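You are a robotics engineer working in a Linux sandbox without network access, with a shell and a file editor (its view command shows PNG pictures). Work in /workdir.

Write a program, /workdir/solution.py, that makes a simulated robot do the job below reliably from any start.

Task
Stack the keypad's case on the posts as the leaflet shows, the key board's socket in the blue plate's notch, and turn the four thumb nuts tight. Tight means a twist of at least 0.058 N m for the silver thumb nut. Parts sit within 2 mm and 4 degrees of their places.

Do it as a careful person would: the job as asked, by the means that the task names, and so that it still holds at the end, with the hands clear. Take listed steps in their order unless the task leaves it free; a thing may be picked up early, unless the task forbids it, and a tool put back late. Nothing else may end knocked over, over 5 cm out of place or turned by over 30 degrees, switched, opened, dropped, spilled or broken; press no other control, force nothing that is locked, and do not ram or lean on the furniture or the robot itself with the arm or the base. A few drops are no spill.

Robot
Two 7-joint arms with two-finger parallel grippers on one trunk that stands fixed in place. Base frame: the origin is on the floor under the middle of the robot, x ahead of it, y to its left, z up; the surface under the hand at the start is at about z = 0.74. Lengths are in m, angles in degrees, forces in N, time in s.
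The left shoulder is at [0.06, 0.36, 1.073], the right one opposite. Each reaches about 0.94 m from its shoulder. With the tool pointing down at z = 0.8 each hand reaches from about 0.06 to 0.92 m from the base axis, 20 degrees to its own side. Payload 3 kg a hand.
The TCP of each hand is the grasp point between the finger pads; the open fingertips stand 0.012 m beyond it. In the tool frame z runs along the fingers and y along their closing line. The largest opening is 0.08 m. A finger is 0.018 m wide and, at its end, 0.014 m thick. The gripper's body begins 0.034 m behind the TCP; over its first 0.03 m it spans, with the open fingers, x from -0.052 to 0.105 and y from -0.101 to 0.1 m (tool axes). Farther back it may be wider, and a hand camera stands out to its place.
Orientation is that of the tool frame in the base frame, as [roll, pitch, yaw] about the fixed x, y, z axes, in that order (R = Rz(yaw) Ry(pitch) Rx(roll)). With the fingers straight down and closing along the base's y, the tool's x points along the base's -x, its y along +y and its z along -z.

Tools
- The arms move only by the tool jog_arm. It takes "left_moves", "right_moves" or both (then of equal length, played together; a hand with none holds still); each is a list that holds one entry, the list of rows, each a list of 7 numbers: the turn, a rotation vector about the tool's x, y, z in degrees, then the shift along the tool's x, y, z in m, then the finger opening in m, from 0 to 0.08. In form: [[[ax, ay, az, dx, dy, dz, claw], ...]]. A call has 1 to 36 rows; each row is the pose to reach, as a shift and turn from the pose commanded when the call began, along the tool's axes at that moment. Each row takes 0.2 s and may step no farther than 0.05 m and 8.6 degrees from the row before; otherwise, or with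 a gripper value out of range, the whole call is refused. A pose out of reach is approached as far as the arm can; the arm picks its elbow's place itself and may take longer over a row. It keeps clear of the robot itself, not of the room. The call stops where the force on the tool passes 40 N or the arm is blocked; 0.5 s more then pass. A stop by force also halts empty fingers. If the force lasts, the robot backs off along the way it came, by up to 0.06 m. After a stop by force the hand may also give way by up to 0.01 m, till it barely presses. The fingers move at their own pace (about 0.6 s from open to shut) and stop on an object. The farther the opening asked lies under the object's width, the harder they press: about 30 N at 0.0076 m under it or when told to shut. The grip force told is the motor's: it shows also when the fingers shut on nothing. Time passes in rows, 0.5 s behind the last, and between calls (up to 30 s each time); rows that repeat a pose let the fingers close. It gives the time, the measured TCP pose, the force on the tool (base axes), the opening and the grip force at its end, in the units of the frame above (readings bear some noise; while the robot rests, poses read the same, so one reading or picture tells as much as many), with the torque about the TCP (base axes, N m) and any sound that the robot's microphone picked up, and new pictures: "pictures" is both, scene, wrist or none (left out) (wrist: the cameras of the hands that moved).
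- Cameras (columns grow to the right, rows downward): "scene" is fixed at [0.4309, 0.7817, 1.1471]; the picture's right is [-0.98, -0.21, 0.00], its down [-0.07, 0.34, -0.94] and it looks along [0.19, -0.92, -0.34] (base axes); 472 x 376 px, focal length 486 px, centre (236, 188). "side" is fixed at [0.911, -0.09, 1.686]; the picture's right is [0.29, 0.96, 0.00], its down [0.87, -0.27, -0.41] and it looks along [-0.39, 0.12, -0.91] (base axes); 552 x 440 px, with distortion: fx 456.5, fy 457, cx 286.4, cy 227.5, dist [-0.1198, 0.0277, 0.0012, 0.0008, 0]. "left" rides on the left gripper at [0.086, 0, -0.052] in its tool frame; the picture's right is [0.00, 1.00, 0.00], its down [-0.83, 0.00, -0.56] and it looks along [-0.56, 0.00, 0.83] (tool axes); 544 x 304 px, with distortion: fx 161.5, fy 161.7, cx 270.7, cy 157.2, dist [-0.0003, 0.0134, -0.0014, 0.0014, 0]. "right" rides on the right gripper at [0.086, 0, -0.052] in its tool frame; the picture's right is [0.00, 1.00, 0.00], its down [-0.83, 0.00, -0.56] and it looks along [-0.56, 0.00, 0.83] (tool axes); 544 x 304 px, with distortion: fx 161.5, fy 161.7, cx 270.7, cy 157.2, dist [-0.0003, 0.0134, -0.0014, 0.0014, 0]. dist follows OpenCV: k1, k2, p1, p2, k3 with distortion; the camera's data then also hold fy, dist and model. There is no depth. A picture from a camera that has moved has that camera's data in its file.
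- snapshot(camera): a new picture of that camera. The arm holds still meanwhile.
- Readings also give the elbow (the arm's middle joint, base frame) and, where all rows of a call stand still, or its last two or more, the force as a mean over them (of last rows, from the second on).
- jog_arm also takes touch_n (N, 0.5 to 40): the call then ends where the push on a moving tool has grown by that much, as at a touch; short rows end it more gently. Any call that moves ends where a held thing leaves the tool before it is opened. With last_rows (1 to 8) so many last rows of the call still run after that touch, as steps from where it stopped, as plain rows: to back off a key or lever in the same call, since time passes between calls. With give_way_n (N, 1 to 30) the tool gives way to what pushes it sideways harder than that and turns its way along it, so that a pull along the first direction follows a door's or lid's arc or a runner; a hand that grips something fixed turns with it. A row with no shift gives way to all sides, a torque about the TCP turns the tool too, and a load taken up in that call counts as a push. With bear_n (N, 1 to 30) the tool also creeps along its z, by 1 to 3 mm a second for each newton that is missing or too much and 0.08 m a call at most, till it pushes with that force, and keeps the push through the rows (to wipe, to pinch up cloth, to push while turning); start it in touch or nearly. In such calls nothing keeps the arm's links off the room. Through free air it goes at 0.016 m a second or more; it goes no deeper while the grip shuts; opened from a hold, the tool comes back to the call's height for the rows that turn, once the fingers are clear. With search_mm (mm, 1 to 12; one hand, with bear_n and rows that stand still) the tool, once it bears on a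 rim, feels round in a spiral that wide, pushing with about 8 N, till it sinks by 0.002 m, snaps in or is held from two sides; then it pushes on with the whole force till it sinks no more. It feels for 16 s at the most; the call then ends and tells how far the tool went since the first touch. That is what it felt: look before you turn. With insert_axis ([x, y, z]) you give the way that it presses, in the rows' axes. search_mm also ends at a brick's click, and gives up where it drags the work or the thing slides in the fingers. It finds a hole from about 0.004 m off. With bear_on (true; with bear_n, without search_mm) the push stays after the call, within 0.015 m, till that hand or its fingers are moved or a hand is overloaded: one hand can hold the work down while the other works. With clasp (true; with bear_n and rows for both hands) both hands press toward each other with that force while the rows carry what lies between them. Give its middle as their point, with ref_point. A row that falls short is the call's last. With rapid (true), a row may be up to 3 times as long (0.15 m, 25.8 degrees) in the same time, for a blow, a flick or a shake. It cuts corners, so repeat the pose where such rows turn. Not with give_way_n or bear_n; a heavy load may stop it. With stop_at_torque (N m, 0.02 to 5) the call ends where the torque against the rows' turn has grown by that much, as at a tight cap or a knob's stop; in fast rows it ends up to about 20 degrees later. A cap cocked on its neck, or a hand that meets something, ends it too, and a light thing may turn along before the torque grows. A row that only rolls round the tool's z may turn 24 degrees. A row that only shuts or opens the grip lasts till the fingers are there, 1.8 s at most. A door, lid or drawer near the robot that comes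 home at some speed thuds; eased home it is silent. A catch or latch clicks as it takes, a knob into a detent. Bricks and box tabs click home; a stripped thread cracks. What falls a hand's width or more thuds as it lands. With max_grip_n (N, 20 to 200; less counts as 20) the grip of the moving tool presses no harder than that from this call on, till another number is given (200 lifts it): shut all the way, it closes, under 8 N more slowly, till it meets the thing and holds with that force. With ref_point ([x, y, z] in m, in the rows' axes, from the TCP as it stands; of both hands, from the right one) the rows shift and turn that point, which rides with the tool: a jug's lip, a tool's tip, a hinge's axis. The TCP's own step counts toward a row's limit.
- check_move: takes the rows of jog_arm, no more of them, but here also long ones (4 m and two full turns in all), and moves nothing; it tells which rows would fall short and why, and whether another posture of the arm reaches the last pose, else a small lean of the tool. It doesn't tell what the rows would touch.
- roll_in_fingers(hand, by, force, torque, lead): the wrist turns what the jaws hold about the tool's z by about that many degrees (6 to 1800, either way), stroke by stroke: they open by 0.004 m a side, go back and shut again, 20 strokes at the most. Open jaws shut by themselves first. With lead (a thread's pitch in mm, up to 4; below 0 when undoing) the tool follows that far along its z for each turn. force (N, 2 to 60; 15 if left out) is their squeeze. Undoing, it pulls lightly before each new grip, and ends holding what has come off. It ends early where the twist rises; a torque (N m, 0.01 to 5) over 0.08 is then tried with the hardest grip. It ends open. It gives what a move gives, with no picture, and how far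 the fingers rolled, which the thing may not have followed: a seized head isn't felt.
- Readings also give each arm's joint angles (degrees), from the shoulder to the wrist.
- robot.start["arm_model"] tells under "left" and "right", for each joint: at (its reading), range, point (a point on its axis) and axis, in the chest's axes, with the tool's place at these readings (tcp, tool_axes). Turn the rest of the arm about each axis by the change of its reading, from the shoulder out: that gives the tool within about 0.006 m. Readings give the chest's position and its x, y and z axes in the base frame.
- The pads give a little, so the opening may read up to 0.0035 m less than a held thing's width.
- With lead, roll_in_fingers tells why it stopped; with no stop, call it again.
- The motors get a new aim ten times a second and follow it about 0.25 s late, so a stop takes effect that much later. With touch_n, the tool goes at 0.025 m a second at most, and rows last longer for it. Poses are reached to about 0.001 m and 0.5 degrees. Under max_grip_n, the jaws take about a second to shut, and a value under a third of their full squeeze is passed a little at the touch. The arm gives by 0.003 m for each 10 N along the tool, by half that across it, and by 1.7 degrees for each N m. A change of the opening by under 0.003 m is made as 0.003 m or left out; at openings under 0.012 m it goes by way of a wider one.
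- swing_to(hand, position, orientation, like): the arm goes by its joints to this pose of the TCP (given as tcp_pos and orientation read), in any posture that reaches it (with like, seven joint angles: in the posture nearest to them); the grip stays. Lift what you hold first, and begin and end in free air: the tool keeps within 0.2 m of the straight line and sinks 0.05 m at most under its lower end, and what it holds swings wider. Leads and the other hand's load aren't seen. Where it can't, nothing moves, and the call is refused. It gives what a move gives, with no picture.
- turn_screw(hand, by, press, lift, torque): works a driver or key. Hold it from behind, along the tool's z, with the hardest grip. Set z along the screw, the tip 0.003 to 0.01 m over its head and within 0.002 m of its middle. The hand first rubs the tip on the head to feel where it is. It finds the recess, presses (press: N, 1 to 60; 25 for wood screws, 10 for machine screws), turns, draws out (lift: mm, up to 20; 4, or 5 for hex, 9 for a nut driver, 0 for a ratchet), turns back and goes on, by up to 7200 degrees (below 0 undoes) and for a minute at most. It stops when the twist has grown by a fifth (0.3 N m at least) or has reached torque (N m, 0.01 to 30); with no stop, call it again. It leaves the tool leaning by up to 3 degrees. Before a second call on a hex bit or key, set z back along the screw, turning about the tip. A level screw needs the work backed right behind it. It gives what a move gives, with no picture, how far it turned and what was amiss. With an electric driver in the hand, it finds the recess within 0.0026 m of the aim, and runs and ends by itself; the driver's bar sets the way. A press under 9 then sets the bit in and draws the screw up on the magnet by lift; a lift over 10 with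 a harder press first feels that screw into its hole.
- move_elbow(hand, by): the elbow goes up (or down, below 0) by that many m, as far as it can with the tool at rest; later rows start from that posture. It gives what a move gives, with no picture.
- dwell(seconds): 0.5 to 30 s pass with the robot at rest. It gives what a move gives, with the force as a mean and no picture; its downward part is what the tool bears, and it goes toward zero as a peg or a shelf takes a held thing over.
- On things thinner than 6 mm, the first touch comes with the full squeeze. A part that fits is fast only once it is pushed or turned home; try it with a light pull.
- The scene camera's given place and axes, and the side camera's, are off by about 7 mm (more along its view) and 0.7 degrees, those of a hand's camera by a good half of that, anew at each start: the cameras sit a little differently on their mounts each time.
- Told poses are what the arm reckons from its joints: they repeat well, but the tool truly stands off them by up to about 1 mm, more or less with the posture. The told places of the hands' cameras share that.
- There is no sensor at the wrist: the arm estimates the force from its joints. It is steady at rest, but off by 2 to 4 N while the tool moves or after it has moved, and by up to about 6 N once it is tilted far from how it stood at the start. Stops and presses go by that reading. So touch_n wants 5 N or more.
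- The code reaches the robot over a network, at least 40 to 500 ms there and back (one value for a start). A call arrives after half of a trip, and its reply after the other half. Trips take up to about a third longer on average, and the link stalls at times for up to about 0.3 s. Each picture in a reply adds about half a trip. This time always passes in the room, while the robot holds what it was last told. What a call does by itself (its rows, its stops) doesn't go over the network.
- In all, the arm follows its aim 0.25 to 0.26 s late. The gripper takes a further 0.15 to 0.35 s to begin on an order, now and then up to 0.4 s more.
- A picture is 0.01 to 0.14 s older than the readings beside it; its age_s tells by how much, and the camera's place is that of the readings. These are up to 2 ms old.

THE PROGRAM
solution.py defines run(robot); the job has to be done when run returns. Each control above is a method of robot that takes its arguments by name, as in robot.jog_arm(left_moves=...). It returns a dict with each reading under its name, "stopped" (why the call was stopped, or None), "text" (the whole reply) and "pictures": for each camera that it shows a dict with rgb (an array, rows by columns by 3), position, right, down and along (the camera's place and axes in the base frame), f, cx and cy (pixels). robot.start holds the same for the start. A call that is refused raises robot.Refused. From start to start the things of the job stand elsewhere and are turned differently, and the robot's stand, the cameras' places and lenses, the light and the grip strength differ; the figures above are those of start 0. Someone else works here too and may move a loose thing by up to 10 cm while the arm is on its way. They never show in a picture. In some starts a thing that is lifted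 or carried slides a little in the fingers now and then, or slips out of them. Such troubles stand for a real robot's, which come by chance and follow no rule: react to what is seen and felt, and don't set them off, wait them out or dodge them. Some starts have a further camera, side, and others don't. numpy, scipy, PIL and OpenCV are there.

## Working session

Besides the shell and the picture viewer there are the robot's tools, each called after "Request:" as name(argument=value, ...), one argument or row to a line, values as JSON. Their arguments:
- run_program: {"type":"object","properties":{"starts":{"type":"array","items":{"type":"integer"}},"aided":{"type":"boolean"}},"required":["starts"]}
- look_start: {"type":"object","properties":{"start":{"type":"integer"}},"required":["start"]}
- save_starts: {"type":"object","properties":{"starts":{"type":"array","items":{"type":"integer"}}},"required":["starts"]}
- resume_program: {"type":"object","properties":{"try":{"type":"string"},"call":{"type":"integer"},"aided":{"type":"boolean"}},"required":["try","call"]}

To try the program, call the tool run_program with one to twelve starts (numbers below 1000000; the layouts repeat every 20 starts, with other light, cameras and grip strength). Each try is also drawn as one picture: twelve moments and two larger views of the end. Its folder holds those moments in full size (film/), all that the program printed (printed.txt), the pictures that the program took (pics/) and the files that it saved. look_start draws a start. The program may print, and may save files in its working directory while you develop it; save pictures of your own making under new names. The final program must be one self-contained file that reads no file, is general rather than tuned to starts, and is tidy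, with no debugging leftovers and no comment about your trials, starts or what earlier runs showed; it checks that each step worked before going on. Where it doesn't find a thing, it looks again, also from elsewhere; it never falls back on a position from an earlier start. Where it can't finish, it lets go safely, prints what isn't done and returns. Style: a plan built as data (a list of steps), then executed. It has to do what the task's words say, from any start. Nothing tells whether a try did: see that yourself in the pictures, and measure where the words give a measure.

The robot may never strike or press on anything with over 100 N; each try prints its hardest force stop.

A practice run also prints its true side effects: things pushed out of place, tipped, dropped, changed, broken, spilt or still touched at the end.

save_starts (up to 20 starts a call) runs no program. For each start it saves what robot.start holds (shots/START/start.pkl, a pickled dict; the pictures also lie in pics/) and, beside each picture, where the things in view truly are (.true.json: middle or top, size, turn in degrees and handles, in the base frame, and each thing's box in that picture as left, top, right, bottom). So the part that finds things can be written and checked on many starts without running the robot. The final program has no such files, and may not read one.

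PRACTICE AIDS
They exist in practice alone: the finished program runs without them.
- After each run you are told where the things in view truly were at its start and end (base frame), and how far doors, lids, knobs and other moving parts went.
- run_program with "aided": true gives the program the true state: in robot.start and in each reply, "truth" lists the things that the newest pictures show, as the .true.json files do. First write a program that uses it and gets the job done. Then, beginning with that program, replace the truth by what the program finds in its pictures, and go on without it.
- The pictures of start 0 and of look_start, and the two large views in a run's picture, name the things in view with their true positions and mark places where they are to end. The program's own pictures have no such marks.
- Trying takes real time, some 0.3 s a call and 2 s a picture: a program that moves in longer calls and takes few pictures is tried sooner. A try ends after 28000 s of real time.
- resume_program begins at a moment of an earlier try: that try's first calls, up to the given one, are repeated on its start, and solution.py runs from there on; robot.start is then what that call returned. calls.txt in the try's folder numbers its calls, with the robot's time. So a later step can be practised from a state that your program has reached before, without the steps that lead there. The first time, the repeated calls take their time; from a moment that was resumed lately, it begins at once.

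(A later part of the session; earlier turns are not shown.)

```bash
cd /workdir; cat src/h_job.py
```

```text
# ---------------------------------------------------------------- moving about, looking, picking up and letting go

TABLE = 0.74
# The parts from the bottom up, as the leaflet shows them, each with the height of its underside over the board in mm.
LAYERS = {BRASS: 0.0, PURPLE: 6.0, FOAM: 6.0, BLUE: 9.1, KEY_BOARD: 12.2, TEAL: 13.9, GREEN: 17.0, YELLOW: 20.1, ORANGE: 23.2, RED: 26.3}
CASE_TOP = LAYERS[RED] * MM + RED.thickness
SEARCH_PATTERN = 1.3 * MM * np.array([(0, 0), (0, 1), (0, -1), (1, 0), (-1, 0), (0, 2), (0, -2), (1, 1), (-1, -1), (1, -1), (-1, 1)])


def level(place):
    return pose(place[:3, 3]) @ turn("z", heading(place[:3, 0]))


def facing(place, reference):
    """The pose or the same turned half round, whichever agrees with the reference."""
    return place if place[:3, 0] @ reference[:3, 0] > 0 else place @ turn("z", 180)


def at_height(place, height):
    return moved(place, [*place[:2, 3], height])


class Worker:
    """Both hands, and what is known of the kit."""

    def __init__(self, robot):
        self.robot = robot
        self.hands = [Hand(robot, "left"), Hand(robot, "right")]
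        self.bench = None
        self.nest = {}          # for each hand, the pose of the nest as that hand measures it,
        self.stack = {}         # and that of the brass plate with its posts
        self.hint = None        # where a thing was last seen or lost
        self.attempt = 0

    @property
    def luck(self):
        return min(4.0, 1.5 * max(0, self.attempt - 1))

    def nearest_hand(self, point):
        return min(self.hands, key=lambda hand: np.linalg.norm(point - hand.shoulder))

    def rise(self, hand):
        clear = self.bench.lifted_clear(hand, hand.aim, self.bench.obstacles())
        if gap(clear, hand.aim)[0] > 0:
            hand.go(clear, 0.02)
        hand.keep_elbow_up()

    def park(self, hand):
        if gap(hand.aim, hand.rest)[0] > 0.01:
            self.rise(hand)
            hand.follow(self.bench.route(hand, hand.rest))

    def travel(self, hand, goal, claw=None):
        for other in self.hands:
            if other is not hand:
                self.park(other)
        self.rise(hand)
        hand.claw = hand.claw if claw is None else claw
        hand.follow(self.bench.route(hand, goal))

    def look_at(self, hand, target, yaw, pitch, distance):
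        tool = self.bench.viewpoint(hand, target, yaw, pitch, distance)
        if tool is None:
            raise Trouble(f"the {hand.name} hand cannot get a view of {np.round(target, 3)}")
        self.travel(hand, tool, 0.08)
        return hand.look()

    def touch(self, hand, point, force=7, yaw=-90, opening=0.0):
        """Feels with the fingertips for a surface expected at a point; tells its height."""
        tool = self.bench.viewpoint(hand, point, yaw * hand.side, 0, 0.045)
        if tool is None:
            raise Trouble(f"the {hand.name} hand cannot reach {np.round(point, 3)}")
        tips = np.concatenate([box_points(*b, spacing=1) for b in finger_boxes(opening)])
        lowest = apply(moved(tool, (0, 0, 0)), tips)[:, 2].min() - 0.5 * MM
        contact = moved(tool, point - lowest * UP)
        if gap(hand.aim, contact)[0] > 0.012 or hand.claw != opening:
            self.travel(hand, raised(contact, 0.04), opening)
            hand.go(raised(contact, 0.013), 0.01)
        hand.feel(raised(contact, -0.014), force, 2 * MM)
        height = hand.tool[2, 3] + lowest
        hand.go(at_height(contact, hand.tool[2, 3] + 6 * MM))
        return height

    def grid(self, height, step):
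        return Overhead(apply(self.bench.frame, (-0.04, 0, height)), (0.26, 0.42), step)

    def survey_targets(self):
        """Points all over the kit, each with the hand that looks at it."""
        return [(hand, apply(self.bench.frame, (x, hand.side * y, 0))) for hand in self.hands
                for x, y in ((-0.1, 0.08), (-0.1, 0.23), (0.07, 0.23), (0.07, 0.08))]

    def pick(self, thing, grip, place):
        """From close above the thing: lowers the open fingers round it and shuts them."""
        hand = grip.hand
        hand.go(grip.before(place, 14 * MM))
        if not hand.sink(place @ grip.pinch):
            raise Trouble(f"the fingers met something on their way down round the {thing.name}")
        width, give = hand.grip(grip.tight), (9 if thing is FOAM else 4.5) * MM
        if not (hand.holds() and grip.width - give < width < grip.width + 2 * MM):
            hand.grip(grip.wide)
            raise Trouble(f"the fingers closed to {width / MM:.1f} mm at the {thing.name}")
        hand.load, hand.held, hand.taken_from = thing, inverse(hand.tool) @ place, place
        hand.held[1, 3] = inverse(grip.pinch)[1, 3]

    def carry(self, hand, place):
        self.travel(hand, place @ inverse(hand.held))
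        if not hand.holds():
            raise Trouble(f"the {hand.load.name} has left the fingers")

    def release(self, hand, opening, rise=0.025):
        hand.grip(opening)
        hand.load = None
        hand.go(raised(hand.aim, rise), 0.015)

    def put_down(self, grip):
        self.carry(grip.hand, raised(grip.goal, 0.016))
        grip.hand.feel(grip.goal @ inverse(grip.hand.held), step=3 * MM)
        self.hint = grip.goal[:3, 3]
        self.release(grip.hand, grip.loose)

    def put_back(self, hand):
        """Sets down what the hand still holds, where it came from if that can be reached."""
        try:
            hand.go(raised(hand.aim, 0.012), 0.01)
            self.carry(hand, raised(hand.taken_from, 0.02))
        except (Trouble, self.robot.Refused) as trouble:
            print(f"While putting the {hand.load.name} back: {trouble}")
        if hand.holds():
            hand.feel(raised(hand.aim, hand.taken_from[2, 3] - (hand.tool @ hand.held)[2, 3] - 1 * MM), step=3 * MM)

    def recover(self):
        """Puts down what is still held, lets go and lifts the hands clear."""
        for hand in self.hands:
            if hand.load:
                hand.grip(hand.claw)
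                if hand.holds():
                    self.put_back(hand)
                self.hint = (hand.tool @ hand.held)[:3, 3]
            if hand.load or hand.holds():
                hand.grip(hand.width + 7 * MM)
            hand.load = None
            height = TABLE + (0.2 if hand.cornered else 0.09)
            if hand.aim[2, 3] < height:
                hand.play(hand.line(hand.aim, at_height(hand.aim, height), 0.015))
            if hand.cornered and hand.tool[2, 3] > TABLE + 0.15:
                hand.swing_back()

    def clear_hands(self):
        for hand in self.hands:
            self.park(hand)


# ---------------------------------------------------------------- getting ready, and stacking the case

class Stacker(Worker):

    def hiders(self, part):
        """The nuts on the posts and the other parts, a little shrunk, so that what lies flush with them still shows."""
        solids = [(place, b) for other, place in self.bench.places.items() if other is not part for b in other.boxes]
        return self.bench.hung_solids() + [(place, (middle, np.maximum(half - 1 * MM, 0.3 * MM))) for place, (middle, half) in solids]

    def recognise(self, part, views, guesses=()):
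        """The part's pose in the views, or None; it is sought near the guesses first and then everywhere. The plain
        pad is not sought on the key board, whose corners look like it."""
        bench, hiders = self.bench, self.hiders(part)

        def allowed(points):
            if part is FOAM and KEY_BOARD in bench.places:
                return bench.in_range(points) & ~within(bench.places[KEY_BOARD], KEY_BOARD.size / 2 + 5 * MM, points)
            return bench.in_range(points)

        def possible(found):
            middle, upright = found.place[:3, 3], found.place[2, 2]
            return (found.whole > 0.4 and allowed(middle) and upright > 0.3 and -0.014 < middle[2] - bench.frame[2, 3] < 0.05
                    and (part is not FOAM or blotchiness(found.place, views, hiders) < 0.18))

        found = fit_any(part, guesses, views, hiders, possible)
        if not found.good:
            found = search_views(part, views, self.grid(0.009, 3 * MM), allowed, hiders, possible)
        return facing(found.place, guesses[0] if guesses else bench.frame) if found.good else None

    def locate(self, part):
        """Where a part lies. If that is not known, looks where it was lost and then all over the kit."""
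        targets = self.survey_targets()
        if self.hint is not None:
            lost = np.r_[self.hint[:2], self.bench.frame[2, 3]]
            targets = [(self.nearest_hand(lost), lost)] + sorted(targets, key=lambda target: np.linalg.norm(target[1] - lost))
        for hand, target in targets:
            if part in self.bench.places:
                break
            views = [self.look_at(hand, target, (yaw + 25 * self.attempt % 50) * hand.side, 10, 0.13) for yaw in (-15, -105)]
            place = self.recognise(part, views)
            if place is not None:
                self.bench.places[part] = place
        if part not in self.bench.places:
            raise Trouble(f"the {part.name} is not to be seen")
        return self.bench.places[part]

    def find_kit(self):
        """Finds the plates from high above, and the nest among them."""
        views = []
        for hand in self.hands:
            hand.go(tool_pose((0.5 + 0.04 * (self.attempt % 4), (0.19 + 0.03 * (self.attempt % 3)) * hand.side, 1.02)), 0.04)
            views.append(hand.look())
        grid = Overhead(np.array([0.62, 0, TABLE + 0.02]), (0.32, 0.48), 3 * MM)

        def best(shape, allowed):
            fits = [(score, fit(shape, place, [view], play=(8, 8, 1, 1, 1, 8), reaches=(4, 3, 2)))
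                    for view in views for score, place in likely_places(shape, view, grid, allowed)]
            fits = [(score ** 0.25 * found.merit, found.place) for score, found in fits if found.good]
            return max(fits, key=lambda entry: entry[0])[1] if fits else None

        places = {part: place for part in PLATES if (place := best(part, lambda points: 1)) is not None}
        if len(places) < 5:
            raise Trouble("the plates are not to be seen")

        def among_plates(points):
            distances = np.array([np.linalg.norm(points - place[:3, 3], axis=-1) for place in places.values()])
            return (distances.min(axis=0) > 0.06) & (np.sum(distances < 0.29, axis=0) >= len(places) - 1)

        nest = best(NEST, among_plates)
        if nest is None:
            raise Trouble("the nest is not to be seen")
        self.bench = Bench(at_height(level(facing(nest, np.eye(4))), TABLE + BOARD_THICKNESS))
        self.bench.places = {**places, BRASS: self.bench.frame}

    def prepare(self, side):
        """Feels the kit's height, calibrates the hand's camera on the plates nearest to it and measures the nest."""
        hand, bench = self.hands[side], self.bench
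        middle = apply(bench.frame, (0, 0.015 * hand.side, BRASS.thickness))
        height = np.median([self.touch(hand, middle) for _ in range(3)]) - BRASS.thickness
        if abs(height - bench.frame[2, 3]) > 0.01:
            raise Trouble("the brass plate is not felt where it was seen")
        bench.frame = raised(bench.frame, (height - bench.frame[2, 3]) / (1 + side))
        plates = sorted((part for part in PLATES if part in bench.places),
                        key=lambda part: np.linalg.norm(bench.places[part][:3, 3] - hand.shoulder))
        near = plates[self.attempt % 2:][:2]
        target = np.mean([bench.places[part][:3, 3] for part in near], axis=0)
        views = [self.look_at(hand, target, (yaw - 7 * self.attempt) * hand.side, pitch, distance)
                 for yaw, pitch, distance in ((55, 0, 0.07), (-15, 0, 0.07), (-90, 20, 0.1), (-90, 0, 0.05), (-175, 0, 0.07))]
        calibrate(hand, views, {part: at_height(level(bench.places[part]), height + RAIL_TOP) for part in near})
        views = [self.look_at(hand, bench.frame[:3, 3], yaw * hand.side, 0, 0.08) for yaw in (-20, -90)]
        guesses = [bench.frame @ shift(x * MM, y * MM) for x, y in product((0, 7, -7), repeat=2)]
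        nest = fit_any(NEST, guesses, views, play=(8, 8, 0.5, 0.3, 0.3, 3))
        if not nest.good or nest.support < 0.72:
            raise Trouble("the nest is not to be seen from close by")
        bench.frame = at_height(level(nest.place), bench.frame[2, 3])
        bench.places[BRASS] = self.nest[hand] = self.stack[hand] = at_height(bench.frame, height)

    def survey(self):
        views = [self.look_at(hand, target, 0, 20, 0.13) for hand, target in self.survey_targets()]
        for part in PLATES + [KEY_BOARD, FOAM]:
            guesses = [self.bench.places.pop(part)] if part in self.bench.places else []
            place = self.recognise(part, views, guesses)
            if place is not None:
                self.bench.places[part] = place
        self.bench.nuts = [place for score, place in self.spot_nuts(views, 6) if score > 0.35]

    def spot_nuts(self, views, count):
        """The likeliest poses of loose nuts in the views, on the table, the board or the case, each with its score."""
        bench = self.bench

        def on_case(points):
            taken = [within(nut, np.full(2, 13 * MM), points) for nut in bench.hung.values()]
            return within(bench.frame, RED.size / 2, points) & ~np.any(taken + [within(bench.frame, KEYS[1][1] + 4 * MM, points)], axis=0)

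        floors = [(-BOARD_THICKNESS, lambda points: bench.in_range(points) & ~bench.on_board(points, -3 * MM), bench.solids()),
                  (0.0, lambda points: bench.on_board(points, 3 * MM), bench.solids())]
        if RED in bench.places and bench.places[RED][2, 3] > bench.frame[2, 3] + CASE_TOP / 2:
            above = [(frame, b) for frame, b in bench.solids() if apply(frame, b[0] + b[1])[2] > bench.frame[2, 3] + CASE_TOP + 3 * MM]
            floors.append((CASE_TOP, on_case, above))
        spots = [(score, point - 10 * MM * UP) for height, allowed, solids in floors
                 for score, point in round_spots(views, self.grid(height + 10 * MM, 1 * MM), allowed, solids, count)]
        sights = [NutSight(view, bench.solids()) for view in views]
        rated = [(score, *nut_near(sights, spot, 6 * MM)) for score, spot in sorted(spots, key=lambda entry: -entry[0])[:count]]
        nuts = []
        for _, score, place in sorted(rated, key=lambda entry: -entry[0] - entry[1]):
            if all(gap(place, other)[0] > 13 * MM for _, other in nuts):
                nuts.append((score, place))
        return nuts

    def seat(self, part, hand):
        return self.stack[hand] @ shift(z=LAYERS[part] * MM)

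    def misfit(self, part, place, hand):
        """How far a part is from its seat: aside in m, turned in degrees, and the heights of its two ends in m."""
        local = facing(inverse(self.seat(part, hand)) @ place, np.eye(4))
        heights = apply(local, np.c_[rectangle(*part.size[:2]), np.zeros(4)])[:, 2]
        return np.linalg.norm(local[:2, 3]), abs(heading(local[:3, 0])), {1: heights[:2].max(), -1: heights[2:].max()}

    def plan_grip(self, part, place, hands):
        """A grip that takes the part to its seat or, failing that, to free rails where it can be taken anew."""
        ways, rests = [np.eye(4), turn("z", 180)], self.bench.rests(part)

        def to_seat(grip, hand):
            goals = [grip.above(self.seat(part, hand) @ way, part) for way in ways[:1 if part.mark else 2]]
            threaded = self.stack[hand][2, 3] + POST_TOP - goals[0][2, 3]
            return [(max(0.0, 4.5 - threaded / MM), goal) for goal in goals if threaded > 2.5 * MM]

        def to_rails(grip, hand):
            height = max(0.0, grip.reach_below(self.bench.frame) - RAIL_TOP) + 1.5 * MM
            return [(10 * gap(rest, place)[0] + 3 * (rest[0, 3] > self.bench.frame[0, 3] + 0.05), raised(rest @ way, height))
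                    for rest in rests for way in ways]

        for grips, goals in ((flat_grips, to_seat), (flat_grips, to_rails), (bar_grips, to_rails)):
            grip = choose_grip(self.bench, hands, grips(part, place), place, goals, part, self.luck)
            if grip:
                return grip
        raise Trouble(f"there is no clear grip on the {part.name}")

    def right_way_round(self, hand, part, place, views):
        """Reads the part's mark, looking from more sides until it is plain."""
        yaws = sorted(heading(place[:3, 0]) + np.array([90, -90, 0, 180]), key=lambda yaw: abs(wrap(yaw - hand.middle_yaw(place))))
        evidence = mark_evidence(part, place, views, self.hiders(part))
        for yaw in yaws:
            if abs(evidence) >= 1.9:
                break
            evidence += mark_evidence(part, place, [self.look_at(hand, place[:3, 3], yaw, 20, 0.08)], self.hiders(part))
        if abs(evidence) < 0.9:
            raise Trouble(f"cannot tell which way round the {part.name} lies")
        return place if evidence > 0 else place @ turn("z", 180)

    def right_way_on(self, hand, part, place):
        return not part.mark or self.right_way_round(hand, part, place, [])[:3, 0] @ self.bench.frame[:3, 0] > 0

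    def fetch(self, part):
        """Looks closely at a part, picks it up and tells the grip."""
        place = self.locate(part)
        self.hint = place[:3, 3]
        try:
            hand = self.plan_grip(part, place, self.hands).hand
        except Trouble:
            hand = self.nearest_hand(place[:3, 3])
        yaw = min(heading(place[:3, 0]) + np.array([90, -90]), key=lambda yaw: abs(wrap(yaw - hand.middle_yaw(place))))
        views = [self.look_at(hand, place[:3, 3], yaw + turned, pitch, 0.07) for turned, pitch in ((60 * hand.side, 0), (0, 10))]
        place = self.recognise(part, views, [self.bench.places.pop(part)])
        if place is None:
            raise Trouble(f"the {part.name} is no longer where it was")
        self.bench.places[part] = place
        if part.mark:
            place = self.bench.places[part] = self.right_way_round(hand, part, place, views)
        grip = self.plan_grip(part, place, [hand])
        self.travel(hand, grip.before(place, 0.035), grip.wide)
        views.append(hand.look())
        del self.bench.places[part]
        last, joint = (fit(part, place, some, self.hiders(part), play=(2, 2, 0.5, 0.5, 0.5, 2), reaches=(5, 3, 2))
                       for some in (views[-1:], views))
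        if not last.good or gap(last.place, place)[0] > 3 * MM:
            raise Trouble(f"the {part.name} has moved")
        self.pick(part, grip, joint.place)
        on_posts = np.linalg.norm((place - self.bench.frame)[:2, 3]) < 0.07
        hand.go(pose(place[:3, 2] * (0.03 if on_posts else 0.01)) @ hand.aim, 0.008)
        return grip

    def see_load(self, hand):
        """Measures how the part sits in the fingers, where it may have slid or tipped. In the hand's shadow only some
        of its edges show, and so few of the key board's that only a plain change counts."""
        view, part = hand.look(), hand.load
        found = fit(part, view.tool @ hand.held, [view], play=(2, 2, 1, 2, 2, 2), reaches=(6, 4, 2, 2))
        if found.support < 0.7:
            guesses = [view.tool @ shift(x) @ turn("y", pivot) @ hand.held for x in (0, 8 * MM, -8 * MM) for pivot in (0, 12, -12)]
            other = fit_any(part, guesses, [view])
            found = other if other.good and other.support > found.support + 0.1 else found
        slid, turned = gap(found.place, view.tool @ hand.held)
        if part is KEY_BOARD and (not found.good or slid < 2.5 * MM and turned < 2.5):
            return
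        if found.support < 0.35:
            raise Trouble(f"the {part.name} is not seen in the fingers")
        hand.held = inverse(view.tool) @ found.place

    def bring_in_line(self, hand, seat):
        """Carries a part round to one end of the case, from where it comes in along the rows of posts."""
        start = hand.tool @ hand.held
        x, y, _ = apply(inverse(seat), start[:3, 3])
        end, obstacles = np.copysign(0.128, y), self.bench.obstacles()
        corners = [moved(start, apply(seat, (x, end, 0)))] * int(abs(y) < 0.11) + [seat @ shift(y=end)]
        for corner in corners if abs(x) > 0.02 else []:
            tool = self.bench.lifted_clear(hand, at_height(corner, start[2, 3]) @ inverse(hand.held), obstacles)
            if hand.strain(tool) < 4.5:
                self.carry(hand, tool @ hand.held)

    def lower_onto_posts(self, grip):
        hand, part = grip.hand, grip.hand.load
        seat = facing(self.seat(part, hand), grip.goal)
        over = raised(seat, 5 * MM if part is FOAM else POST_TOP - LAYERS[part] * MM)
        self.bring_in_line(hand, seat)
        self.carry(hand, raised(over, 0.018))
        for x, y in SEARCH_PATTERN:
            if part is not FOAM:
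                self.see_load(hand)
            aside = shift(x, y)
            hand.go(raised(over, 5 * MM) @ aside @ inverse(hand.held), 0.01)
            grip.pinch = inverse(hand.held)
            short = hand.feel(grip.above(seat, part) @ aside @ grip.pinch, step=3 * MM)
            if not hand.holds():
                raise Trouble(f"the {part.name} has left the fingers")
            if short < 2 * MM or (hand.tool @ hand.held)[2, 3] < over[2, 3] - 6 * MM:
                self.hint = seat[:3, 3]
                return self.release(hand, grip.loose)
            hand.go(raised(over, 7 * MM) @ grip.pinch, 0.01)
        raise Trouble(f"the {part.name} does not go onto the posts")

    def square_pad(self, hand, place):
        """Gathers the pad into the window, along and then across, with the fingertips just above the plate."""
        seat = self.seat(FOAM, hand)
        for yaw, size, start in ((0, FOAM.size[1], moved(seat, [*place[:2, 3], seat[2, 3]])), (90, FOAM.size[0], seat)):
            pinch = min((tool_pose((0, 0, 16 * MM), yaw + way) for way in (0, 180)), key=lambda pinch: hand.strain(seat @ pinch))
            self.travel(hand, raised(start @ pinch, 0.035), min(0.08, size + 0.026))
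            hand.go(raised(start @ pinch, 0.012))
            if hand.sink(start @ pinch):
                hand.play(hand.line(hand.aim, seat @ pinch, 3 * MM), touch_n=9)
                hand.grip(size)
            self.release(hand, hand.claw + 5 * MM)

    def pad_seated(self, hand, place):
        """Tells whether the pad lies flat in its window; if not, squares it up."""
        seat = self.bench.places[FOAM] = self.seat(FOAM, hand)
        top = apply(seat, FOAM.thickness * UP)
        if self.misfit(FOAM, place, hand)[0] < 2.5 * MM and self.touch(hand, top, yaw=0, opening=0.04) < top[2] + 1.4 * MM:
            return True
        self.square_pad(hand, place)
        return False

    def plate_seated(self, hand, part, place, views):
        """Tells whether a plate on the posts has come right down. Where the pictures leave a doubt, both its ends are
        felt, which also presses down a plate that hangs."""
        seat, heights = self.seat(part, hand), self.misfit(part, place, hand)[2]
        doubt = max(map(abs, heights.values()))
        if doubt > 1.8 * MM:
            felt = [self.touch(hand, apply(place, (0, end * 0.043, part.thickness)), 12) for end in sorted(heights, key=heights.get)[::-1]]
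            if doubt > 5 * MM or max(abs(height - seat[2, 3] - part.thickness) for height in felt) > 1.2 * MM:
                return False
        self.follow_posts(hand, part, place, views)
        return True

    def follow_posts(self, hand, part, place, views):
        """A seated plate shows where the posts stand."""
        guess = at_height(level(place), self.seat(part, hand)[2, 3])
        flat = fit(part, guess, views, self.hiders(part), play=(2, 2, 0.4, 0.3, 0.3, 2), reaches=(4, 3, 2, 2))
        self.stack[hand] = at_height(level(flat.place), self.stack[hand][2, 3])
        self.bench.places[part] = self.seat(part, hand)

    def near_seat(self, hand, part, place):
        aside, turned, _ = self.misfit(part, place, hand)
        return aside < 0.025 and turned < 25 if part is FOAM else aside < 3.5 * MM and turned < 4

    def view_layer(self, hand, part, yaws):
        """The pose of the top part of the stack, and the views that show it."""
        seat = self.seat(part, hand)
        views = [self.look_at(hand, seat[:3, 3], yaw * hand.side, 0, 0.06) for yaw in yaws]
        place = self.recognise(part, views, [raised(seat, height * MM) for height in (0, 9, 18, 27)])
        return place, views

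    def settle(self, hand, part):
        """Looks at a part that has been put on the stack and helps it home; tells whether it lies in its place."""
        for _ in range(3):
            place, views = self.view_layer(hand, part, (-90, -20))
            if place is None:
                self.bench.places.pop(part, None)
                raise Trouble(f"the {part.name} is not seen on the posts")
            self.bench.places[part] = place
            if not self.near_seat(hand, part, place):
                return False
            if self.pad_seated(hand, place) if part is FOAM else self.plate_seated(hand, part, place, views):
                self.hint = None
                return True
        return False

    def lower_into_nest(self, hand, place):
        """Takes the case by its top plates, sets it straight over the nest and wiggles it in."""
        pinch = min((tool_pose((0, 0, 7 * MM), yaw) for yaw in (90, -90)), key=lambda pinch: hand.strain(place @ pinch))
        tool, home = place @ pinch, raised(self.nest[hand], LAYERS[RED] * MM) @ pinch
        self.travel(hand, raised(tool, 0.035), 0.07)
        hand.go(raised(tool, 12 * MM))
        if hand.sink(tool):
            hand.grip(RED.size[0] - 8 * MM)
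            for goal in (at_height(tool, home[2, 3] + 7 * MM), raised(home, 7 * MM)):
                hand.go(goal, 1.5 * MM)
            if hand.feel(home, step=1.5 * MM) > 1.5 * MM:
                ring = [home @ shift(np.cos(turned) * MM, np.sin(turned) * MM, -1 * MM) for turned in np.radians(range(0, 720, 45))]
                hand.play(ring + [home], touch_n=20)
        self.release(hand, 0.07)

    def seat_case(self, hand):
        """Measures where the stacked case stands. One that rides on the rim of its nest is first put back in."""
        for _ in range(4):
            place, views = self.view_layer(hand, RED, np.array([50, -20, -90, -160]) - 10 * (self.attempt % 3))
            if place is None:
                raise Trouble("the top of the case is not to be seen")
            if max(self.misfit(RED, place, hand)[2].values()) < 1.8 * MM:
                return self.follow_posts(hand, RED, place, views)
            self.bench.places[RED] = place
            self.lower_into_nest(hand, place)
        raise Trouble("the case does not sit in its nest")

    def stack_part(self, part):
        place = self.locate(part)
        hand = self.nearest_hand(place[:3, 3])
        if self.near_seat(hand, part, place) and self.right_way_on(hand, part, place) and self.settle(hand, part):
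            return
        for _ in range(3):
            grip = self.fetch(part)
            if gap(grip.goal, self.seat(part, grip.hand))[0] < 0.03:
                self.lower_onto_posts(grip)
                if self.settle(grip.hand, part):
                    return
            else:
                self.put_down(grip)
                self.bench.places[part] = at_height(grip.goal, self.bench.frame[2, 3] + RAIL_TOP)
        raise Trouble(f"the {part.name} does not come to lie in its place")
```

```bash
cd /workdir; cat src/a_base.py src/e_hand.py src/f_bench.py
```

```text
"""Stacks the keypad's case on its posts and turns the four thumb nuts tight.

All things are found with the hands' cameras, by fitting their outlines to the pictures; heights are felt with the
fingertips. PLAN, at the end, lists the steps. Each step checks its own result, and one that fails is begun anew from
what is then seen.
"""

from itertools import product

import cv2
import numpy as np
from scipy.spatial.transform import Rotation

MM = 0.001
UP = np.array([0.0, 0.0, 1.0])


class Trouble(Exception):
    """A step did not work; the message says what was seen or felt."""


# ---------------------------------------------------------------- poses (4 x 4 matrices)

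def pose(position=(0, 0, 0), rotation=np.eye(3)):
    matrix = np.eye(4)
    matrix[:3, :3], matrix[:3, 3] = rotation, position
    return matrix


def shift(x=0.0, y=0.0, z=0.0):
    return pose((x, y, z))


def turn(axis, degrees):
    return pose(rotation=Rotation.from_euler(axis, degrees, degrees=True).as_matrix())


def twist(six):
    """A shift in m followed by a rotation vector in radians, as a pose."""
    return pose(six[:3], cv2.Rodrigues(np.asarray(six[3:6], float))[0])


def inverse(matrix):
    back = matrix[:3, :3].T
    return pose(-back @ matrix[:3, 3], back)


def apply(matrix, points):
    return np.asarray(points) @ matrix[:3, :3].T + matrix[:3, 3]


def moved(matrix, position):
    return pose(position, matrix[:3, :3])


def raised(matrix, height):
    return shift(z=height) @ matrix


def unit(vectors):
    return vectors / (np.linalg.norm(vectors, axis=-1, keepdims=True) + 1e-12)


def wrap(degrees):
    return (degrees + 180) % 360 - 180


def heading(vector):
    return np.degrees(np.arctan2(vector[1], vector[0]))


def angle(a, b):
    return np.degrees(np.arccos(np.clip(unit(a) @ unit(b), -1, 1)))


def rotation_vector(matrix):
    return Rotation.from_matrix(matrix[:3, :3]).as_rotvec(degrees=True)


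def between(a, b, share):
    step = inverse(a) @ b
    return a @ twist(share * np.r_[step[:3, 3], np.radians(rotation_vector(step))])


def gap(a, b):
    """Distance in m and angle in degrees between two poses."""
    return np.linalg.norm(a[:3, 3] - b[:3, 3]), np.linalg.norm(rotation_vector(inverse(a) @ b))


DOWN = turn("y", 180)


def tool_pose(position, yaw=0.0, pitch=0.0):
    """Fingers down; at yaw 0 the camera looks along +x, and a positive pitch raises the camera."""
    return pose(position) @ turn("z", yaw) @ turn("y", pitch) @ DOWN


def yaw_and_lean(tool):
    """Splits a tool pose into its turn about the vertical and the lean that is left."""
    quaternion = Rotation.from_matrix((tool @ DOWN)[:3, :3]).as_quat()
    yaw = np.degrees(2 * np.arctan2(quaternion[2], quaternion[3]))
    return yaw, rotation_vector(tool @ DOWN @ turn("z", -yaw))


# ---------------------------------------------------------------- one arm

WRIST_LENGTH = 0.207
WRIST_MIDDLE = -45


class Hand:
    """An arm with its gripper and camera. aim is the pose last commanded, tool the one last measured."""

    def __init__(self, robot, name):
        self.robot, self.name, self.side = robot, name, 1 if name == "left" else -1
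        start = robot.start
        self.shoulder = np.array(start["chest position"]) + np.array(start["arm_model"][name]["point"][1]) @ start["chest axes"]
        self.rest = tool_pose((0.42, 0.48 * self.side, 1.0), -90 * self.side)
        self.read(start)
        self.aim, self.claw, self.mount = self.tool, 0.08, CAMERA_MOUNT
        self.load = self.held = self.taken_from = None
        self.cornered = False

    def read(self, reply):
        rotation = Rotation.from_euler("xyz", reply[self.name + "_orientation"], degrees=True).as_matrix()
        self.tool = pose(reply[self.name + "_tcp_pos"], rotation)
        self.width = reply[self.name + "_width"]
        self.squeeze = reply[self.name + "_finger_force"]
        self.elbow = np.array(reply[self.name + "_elbow"])
        self.wound = self.side if reply[self.name + "_joint angles"][6] > WRIST_MIDDLE else -self.side
        return reply["stopped"]

    def middle_yaw(self, tool):
        """The yaw at which the wrist is in the middle of its range."""
        return heading(tool[:3, 3] - self.shoulder) - 57 * self.side

    def wrist_yaw(self, tool):
        """The tool's yaw as the wrist gets there; one near the ends of its range, by the end to which it is wound now."""
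        middle = self.middle_yaw(tool)
        winding = wrap(yaw_and_lean(tool)[0] - middle)
        return middle + (winding if abs(winding) < 140 else winding % (360 * self.wound))

    def strain(self, tool):
        """Zero for a pose in easy reach, growing toward the limits of arm and wrist, infinite beyond them."""
        axis = tool[:3, 2]
        to_shoulder = self.shoulder - tool[:3, 3] + WRIST_LENGTH * axis
        stretch = np.hypot(np.linalg.norm(np.cross(to_shoulder, axis)) - 0.088, to_shoulder @ axis)
        winding = abs(wrap(yaw_and_lean(tool)[0] - self.middle_yaw(tool)))
        if not 0.2 < stretch < 0.709 or winding > 138:
            return np.inf
        return max(0, stretch - 0.66) / 0.015 + max(0, winding - 90) / 20 + stretch

    def line(self, start, goal, step):
        """Poses along a straight line; the hand turns the way that the wrist's range allows."""
        (a, yaw0, lean0), (b, yaw1, lean1) = ((p[:3, 3], self.wrist_yaw(p), yaw_and_lean(p)[1]) for p in (start, goal))
        count = int(max(np.linalg.norm(b - a) / step, (abs(yaw1 - yaw0) + np.linalg.norm(lean1 - lean0)) / 7.5)) + 1
        return [twist(np.r_[a + t * (b - a), np.radians(lean0 + t * (lean1 - lean0))]) @ turn("z", yaw0 + t * (yaw1 - yaw0)) @ DOWN
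                for t in np.arange(1, count + 1) / count]

    def jog(self, poses, **options):
        """One call's worth of poses; tells why they were stopped, if they were."""
        steps = [inverse(self.aim) @ p for p in poses]
        rows = [[*map(float, rotation_vector(s)), *map(float, s[:3, 3]), float(self.claw)] for s in steps]
        stopped = self.read(self.robot.jog_arm(**{self.name + "_moves": [rows]}, **options))
        off, askew = gap(poses[-1], self.tool)
        self.aim = between(poses[-1], self.tool, 1 if stopped or off > 3 * MM or askew > 3 else 0.7 if off > 1.2 * MM else 0.25)
        return stopped

    def play(self, poses, **options):
        """Runs the poses, making up for a small lag; tells why they were not reached, if they were not."""
        for first in range(0, len(poses), 22):
            chunk = poses[first:first + 22]
            stopped = self.jog(chunk, **options)
            if not stopped and 5 * MM < gap(chunk[-1], self.tool)[0] < 12 * MM:
                stopped = self.jog(self.line(self.aim, chunk[-1], 4 * MM)[:22] + chunk[-1:], **options)
            off, askew = gap(chunk[-1], self.tool)
            if not stopped and (off > 5 * MM or askew > 3):
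                self.cornered, stopped = True, f"it is {off / MM:.0f} mm and {askew:.0f} degrees off"
            if stopped:
                return stopped
        return None

    def follow(self, poses):
        """A move through free air, which has to arrive."""
        stopped = self.play(poses + poses[-1:])
        if stopped:
            raise Trouble(f"the {self.name} hand did not arrive: {stopped}")

    def go(self, goal, step=0.03):
        self.follow(self.line(self.aim, goal, step))

    def feel(self, goal, force=9, step=4 * MM):
        """Moves slowly, ending at a touch; tells how far from the goal the hand has ended."""
        self.play(self.line(self.aim, goal, step), touch_n=force)
        return gap(goal, self.tool)[0]

    def sink(self, goal):
        """Lowers the open fingers round something; tells whether they got there. A touch that they get past was noise."""
        before = np.inf
        while 1.8 * MM < (short := self.feel(goal, step=3 * MM)) < before - 1 * MM:
            before = short
        return short <= 1.8 * MM

    def grip(self, opening):
        """Sets the fingers and waits for them; tells the opening reached."""
        self.claw = float(np.clip(opening, 0, 0.08))
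        if self.play([self.aim] * 4):
            self.play([self.aim] * 4)
        return self.width

    def holds(self):
        return self.width > 2.4 * MM and (self.width > self.claw + 0.4 * MM or self.squeeze > 1.5)

    def keep_elbow_up(self):
        """Over many moves the elbow wanders sideways, until it would leave the arm no room."""
        reach = self.tool[:3, 3] - WRIST_LENGTH * self.tool[:3, 2] - self.shoulder
        if angle(np.cross(reach, self.elbow - self.shoulder), np.cross(reach, UP)) > 25:
            self.read(self.robot.move_elbow(hand=self.name, by=0.3))
            self.aim = between(self.aim, self.tool, 1 if gap(self.aim, self.tool)[0] > 1.2 * MM else 0.25)

    def swing_back(self):
        """Frees an arm that has run into its limits, by going back to the posture that it began in."""
        position, orientation, joints = (self.robot.start[f"{self.name}_{key}"] for key in ("tcp_pos", "orientation", "joint angles"))
        try:
            self.read(self.robot.swing_to(hand=self.name, position=position, orientation=orientation, like=joints))
        except self.robot.Refused as refusal:
            print(f"The {self.name} arm cannot swing back: {refusal}")
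        self.aim, self.cornered = self.tool, False

    def look(self):
        return View(self.robot.snapshot(camera=self.name)["pictures"][self.name], self)


# ---------------------------------------------------------------- what stands on the table

# The rails, pegs and nest bars that are built onto the kit's board, in mm from its middle.
PLATE_RESTS = [(x, y) for x in (-84, 0, 84) for y in (-231, 231)] + [(84, -89), (84, 89)]
PAD_REST = (-84, 104)
FIXTURES = ([box((x - 14, x + 14), (y + end - 3.5, y + end + 3.5), (0, 7)) for x, y in PLATE_RESTS for end in (-44, 44)]
            + [box((-93.5, -74.5), (PAD_REST[1] + end - 3.5, PAD_REST[1] + end + 3.5), (0, 7)) for end in (-23, 23)]
            + [box((-86, -82), (y - 2, y + 2), (0, 8)) for y in (16, -32, -80, -128)]
            + [box((side * 27.5, side * 33), (-49, 49), (0, 4)) for side in (1, -1)]
            + [box((-20, 20), (side * 56.5, side * 62), (0, 4)) for side in (1, -1)])


class Bench:
    """The kit as last seen. frame lies in the middle of the nest on the board's top, with x pointing back."""

    BOARD = box((-115, 115), (-290, 290), (-10, 0))
    FINGER_SPAN = box((-11, 11), (-64, 64), (-46, 12))
    WRIST = box((-60, 60), (-60, 60), (-330, -100))

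    def __init__(self, frame):
        self.frame, self.places = frame, {}
        self.nuts, self.hung = [], {}       # the loose nuts, and those on the posts by the post's number

    def forget_nut(self, point):
        self.nuts = [nut for nut in self.nuts if np.linalg.norm((nut[:3, 3] - point)[:2]) > 13 * MM]

    def on_board(self, points, margin=0.0):
        return within(self.frame, self.BOARD[1] + margin, points)

    def in_range(self, points):
        """Where a loose thing of the kit can lie."""
        local = apply(inverse(self.frame), points)
        return (local[..., 0] > -0.28) & (local[..., 0] < 0.155) & (abs(local[..., 1]) < 0.40)

    def hung_solids(self):
        return [(nut, b) for nut in self.hung.values() for b in Nut.boxes]

    def solids(self, without=None):
        """All (pose, box) pairs but those of one part or loose nut."""
        return ([(self.frame, b) for b in FIXTURES] + self.hung_solids()
                + [(place, b) for part, place in self.places.items() if part is not without for b in part.boxes]
                + [(nut, b) for nut in self.nuts if nut is not without for b in Nut.boxes])

    def obstacles(self, without=None):
        rim = apply(self.frame, polygon(rectangle(230, 580), 0, spacing=4)[:, 0])
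        return np.concatenate([rim] + [apply(frame, box_points(*b)) for frame, b in self.solids(without)])

    def rests(self, part):
        """The poses on the board's rails in which the part could be laid down clear of everything else."""
        rests = [self.frame @ shift(x * MM, y * MM, RAIL_TOP) for x, y in ([PAD_REST] if part is FOAM else PLATE_RESTS)]
        obstacles = self.obstacles(part)
        return [rest for rest in rests if self.clearance(raised(rest, 2 * MM), part.boxes, obstacles) > 1 * MM]

    def bare_spots(self, nut):
        """The three points of open board nearest to a nut, on which it can be set down."""
        spots, obstacles = apply(self.frame, np.array(list(product((-45, 42), (-231, -140, 140, 231), [0]))) * MM), self.obstacles(nut)
        spots = [spot for spot in spots if np.linalg.norm(obstacles - spot, axis=1).min() > 25 * MM]
        return sorted(spots, key=lambda spot: np.linalg.norm(spot - nut[:3, 3]))[:3]

    def clearance(self, frame, boxes, obstacles):
        """The least distance of boxes, which stand in a frame, from the table, the board and the obstacle points."""
        corners = apply(frame, np.concatenate([box_points(*b, spacing=0.03) for b in boxes]))
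        least = np.min(corners[:, 2] - self.frame[2, 3] + BOARD_THICKNESS * ~self.on_board(corners, 1 * MM))
        near = np.all((obstacles > corners.min(axis=0) - 0.02) & (obstacles < corners.max(axis=0) + 0.02), axis=1)
        return min(least, np.min(box_distance(apply(inverse(frame), obstacles[near]), boxes), initial=0.02))

    def leaflet_gap(self, tool):
        """The hand's distance from the leaflet, taken to stand close behind the board."""
        face = self.frame @ shift(0.14, 0, -BOARD_THICKNESS) @ turn("y", 27)
        corners = np.concatenate([box_points(*b, spacing=1) for b in HAND_BOXES + [self.WRIST]])
        return -apply(inverse(face) @ tool, corners)[:, 0].max()

    def room(self, hand, tool, obstacles):
        """The clearance of a hand, at any opening of its fingers, and of what it carries."""
        room = min(self.clearance(tool, [self.FINGER_SPAN] + HAND_BOXES, obstacles), self.leaflet_gap(tool) + 8 * MM)
        return min(room, self.clearance(tool @ hand.held, hand.load.boxes, obstacles)) if hand.load else room

    def lifted_clear(self, hand, tool, obstacles):
        """The pose, raised until the hand is clear."""
        for _ in range(25):
            if self.room(hand, tool, obstacles) > 11 * MM:
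                break
            tool = raised(tool, 6 * MM)
        return tool

    def route(self, hand, goal):
        """From a clear pose across and down to the goal, straight if that is clear and else as low as is."""
        obstacles, step = self.obstacles(), 0.028 if hand.load else 0.04
        start, end = hand.aim, self.lifted_clear(hand, goal, obstacles)
        for height in np.arange(0, 0.25, 0.012) + min(start[2, 3], end[2, 3]):
            rise, fall = (raised(p, max(0.0, height - p[2, 3])) for p in (start, end))
            if all(self.room(hand, p, obstacles) > 9 * MM for p in hand.line(rise, fall, 0.012)):
                break
        poses = []
        for a, b in ((start, rise), (rise, fall), (fall, goal)):
            if max(gap(a, b)) > 1e-4:
                poses += poses[-1:] + hand.line(a, b, step)
        return poses or [goal]

    def viewpoint(self, hand, target, yaw, pitch, distance):
        """A clear pose in reach, as near as can be to the one asked, with the fingers pointing at the target; or None."""
        obstacles = self.obstacles()
        changes = sorted(product((0, 20, -20, 45, -45, 90, -90), range(-50, 31, 10), (0, 0.02, 0.05, 0.08)),
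                         key=lambda c: abs(c[0]) / 20 + abs(c[1]) / 10 + c[2] / 0.015)
        for turned, pitched, farther in changes:
            tool = tool_pose(target, yaw + turned, pitch + pitched) @ shift(z=-distance - farther)
            if hand.strain(tool) < 4.5 and self.room(hand, tool, obstacles) > 11 * MM:
                return tool
        return None
```

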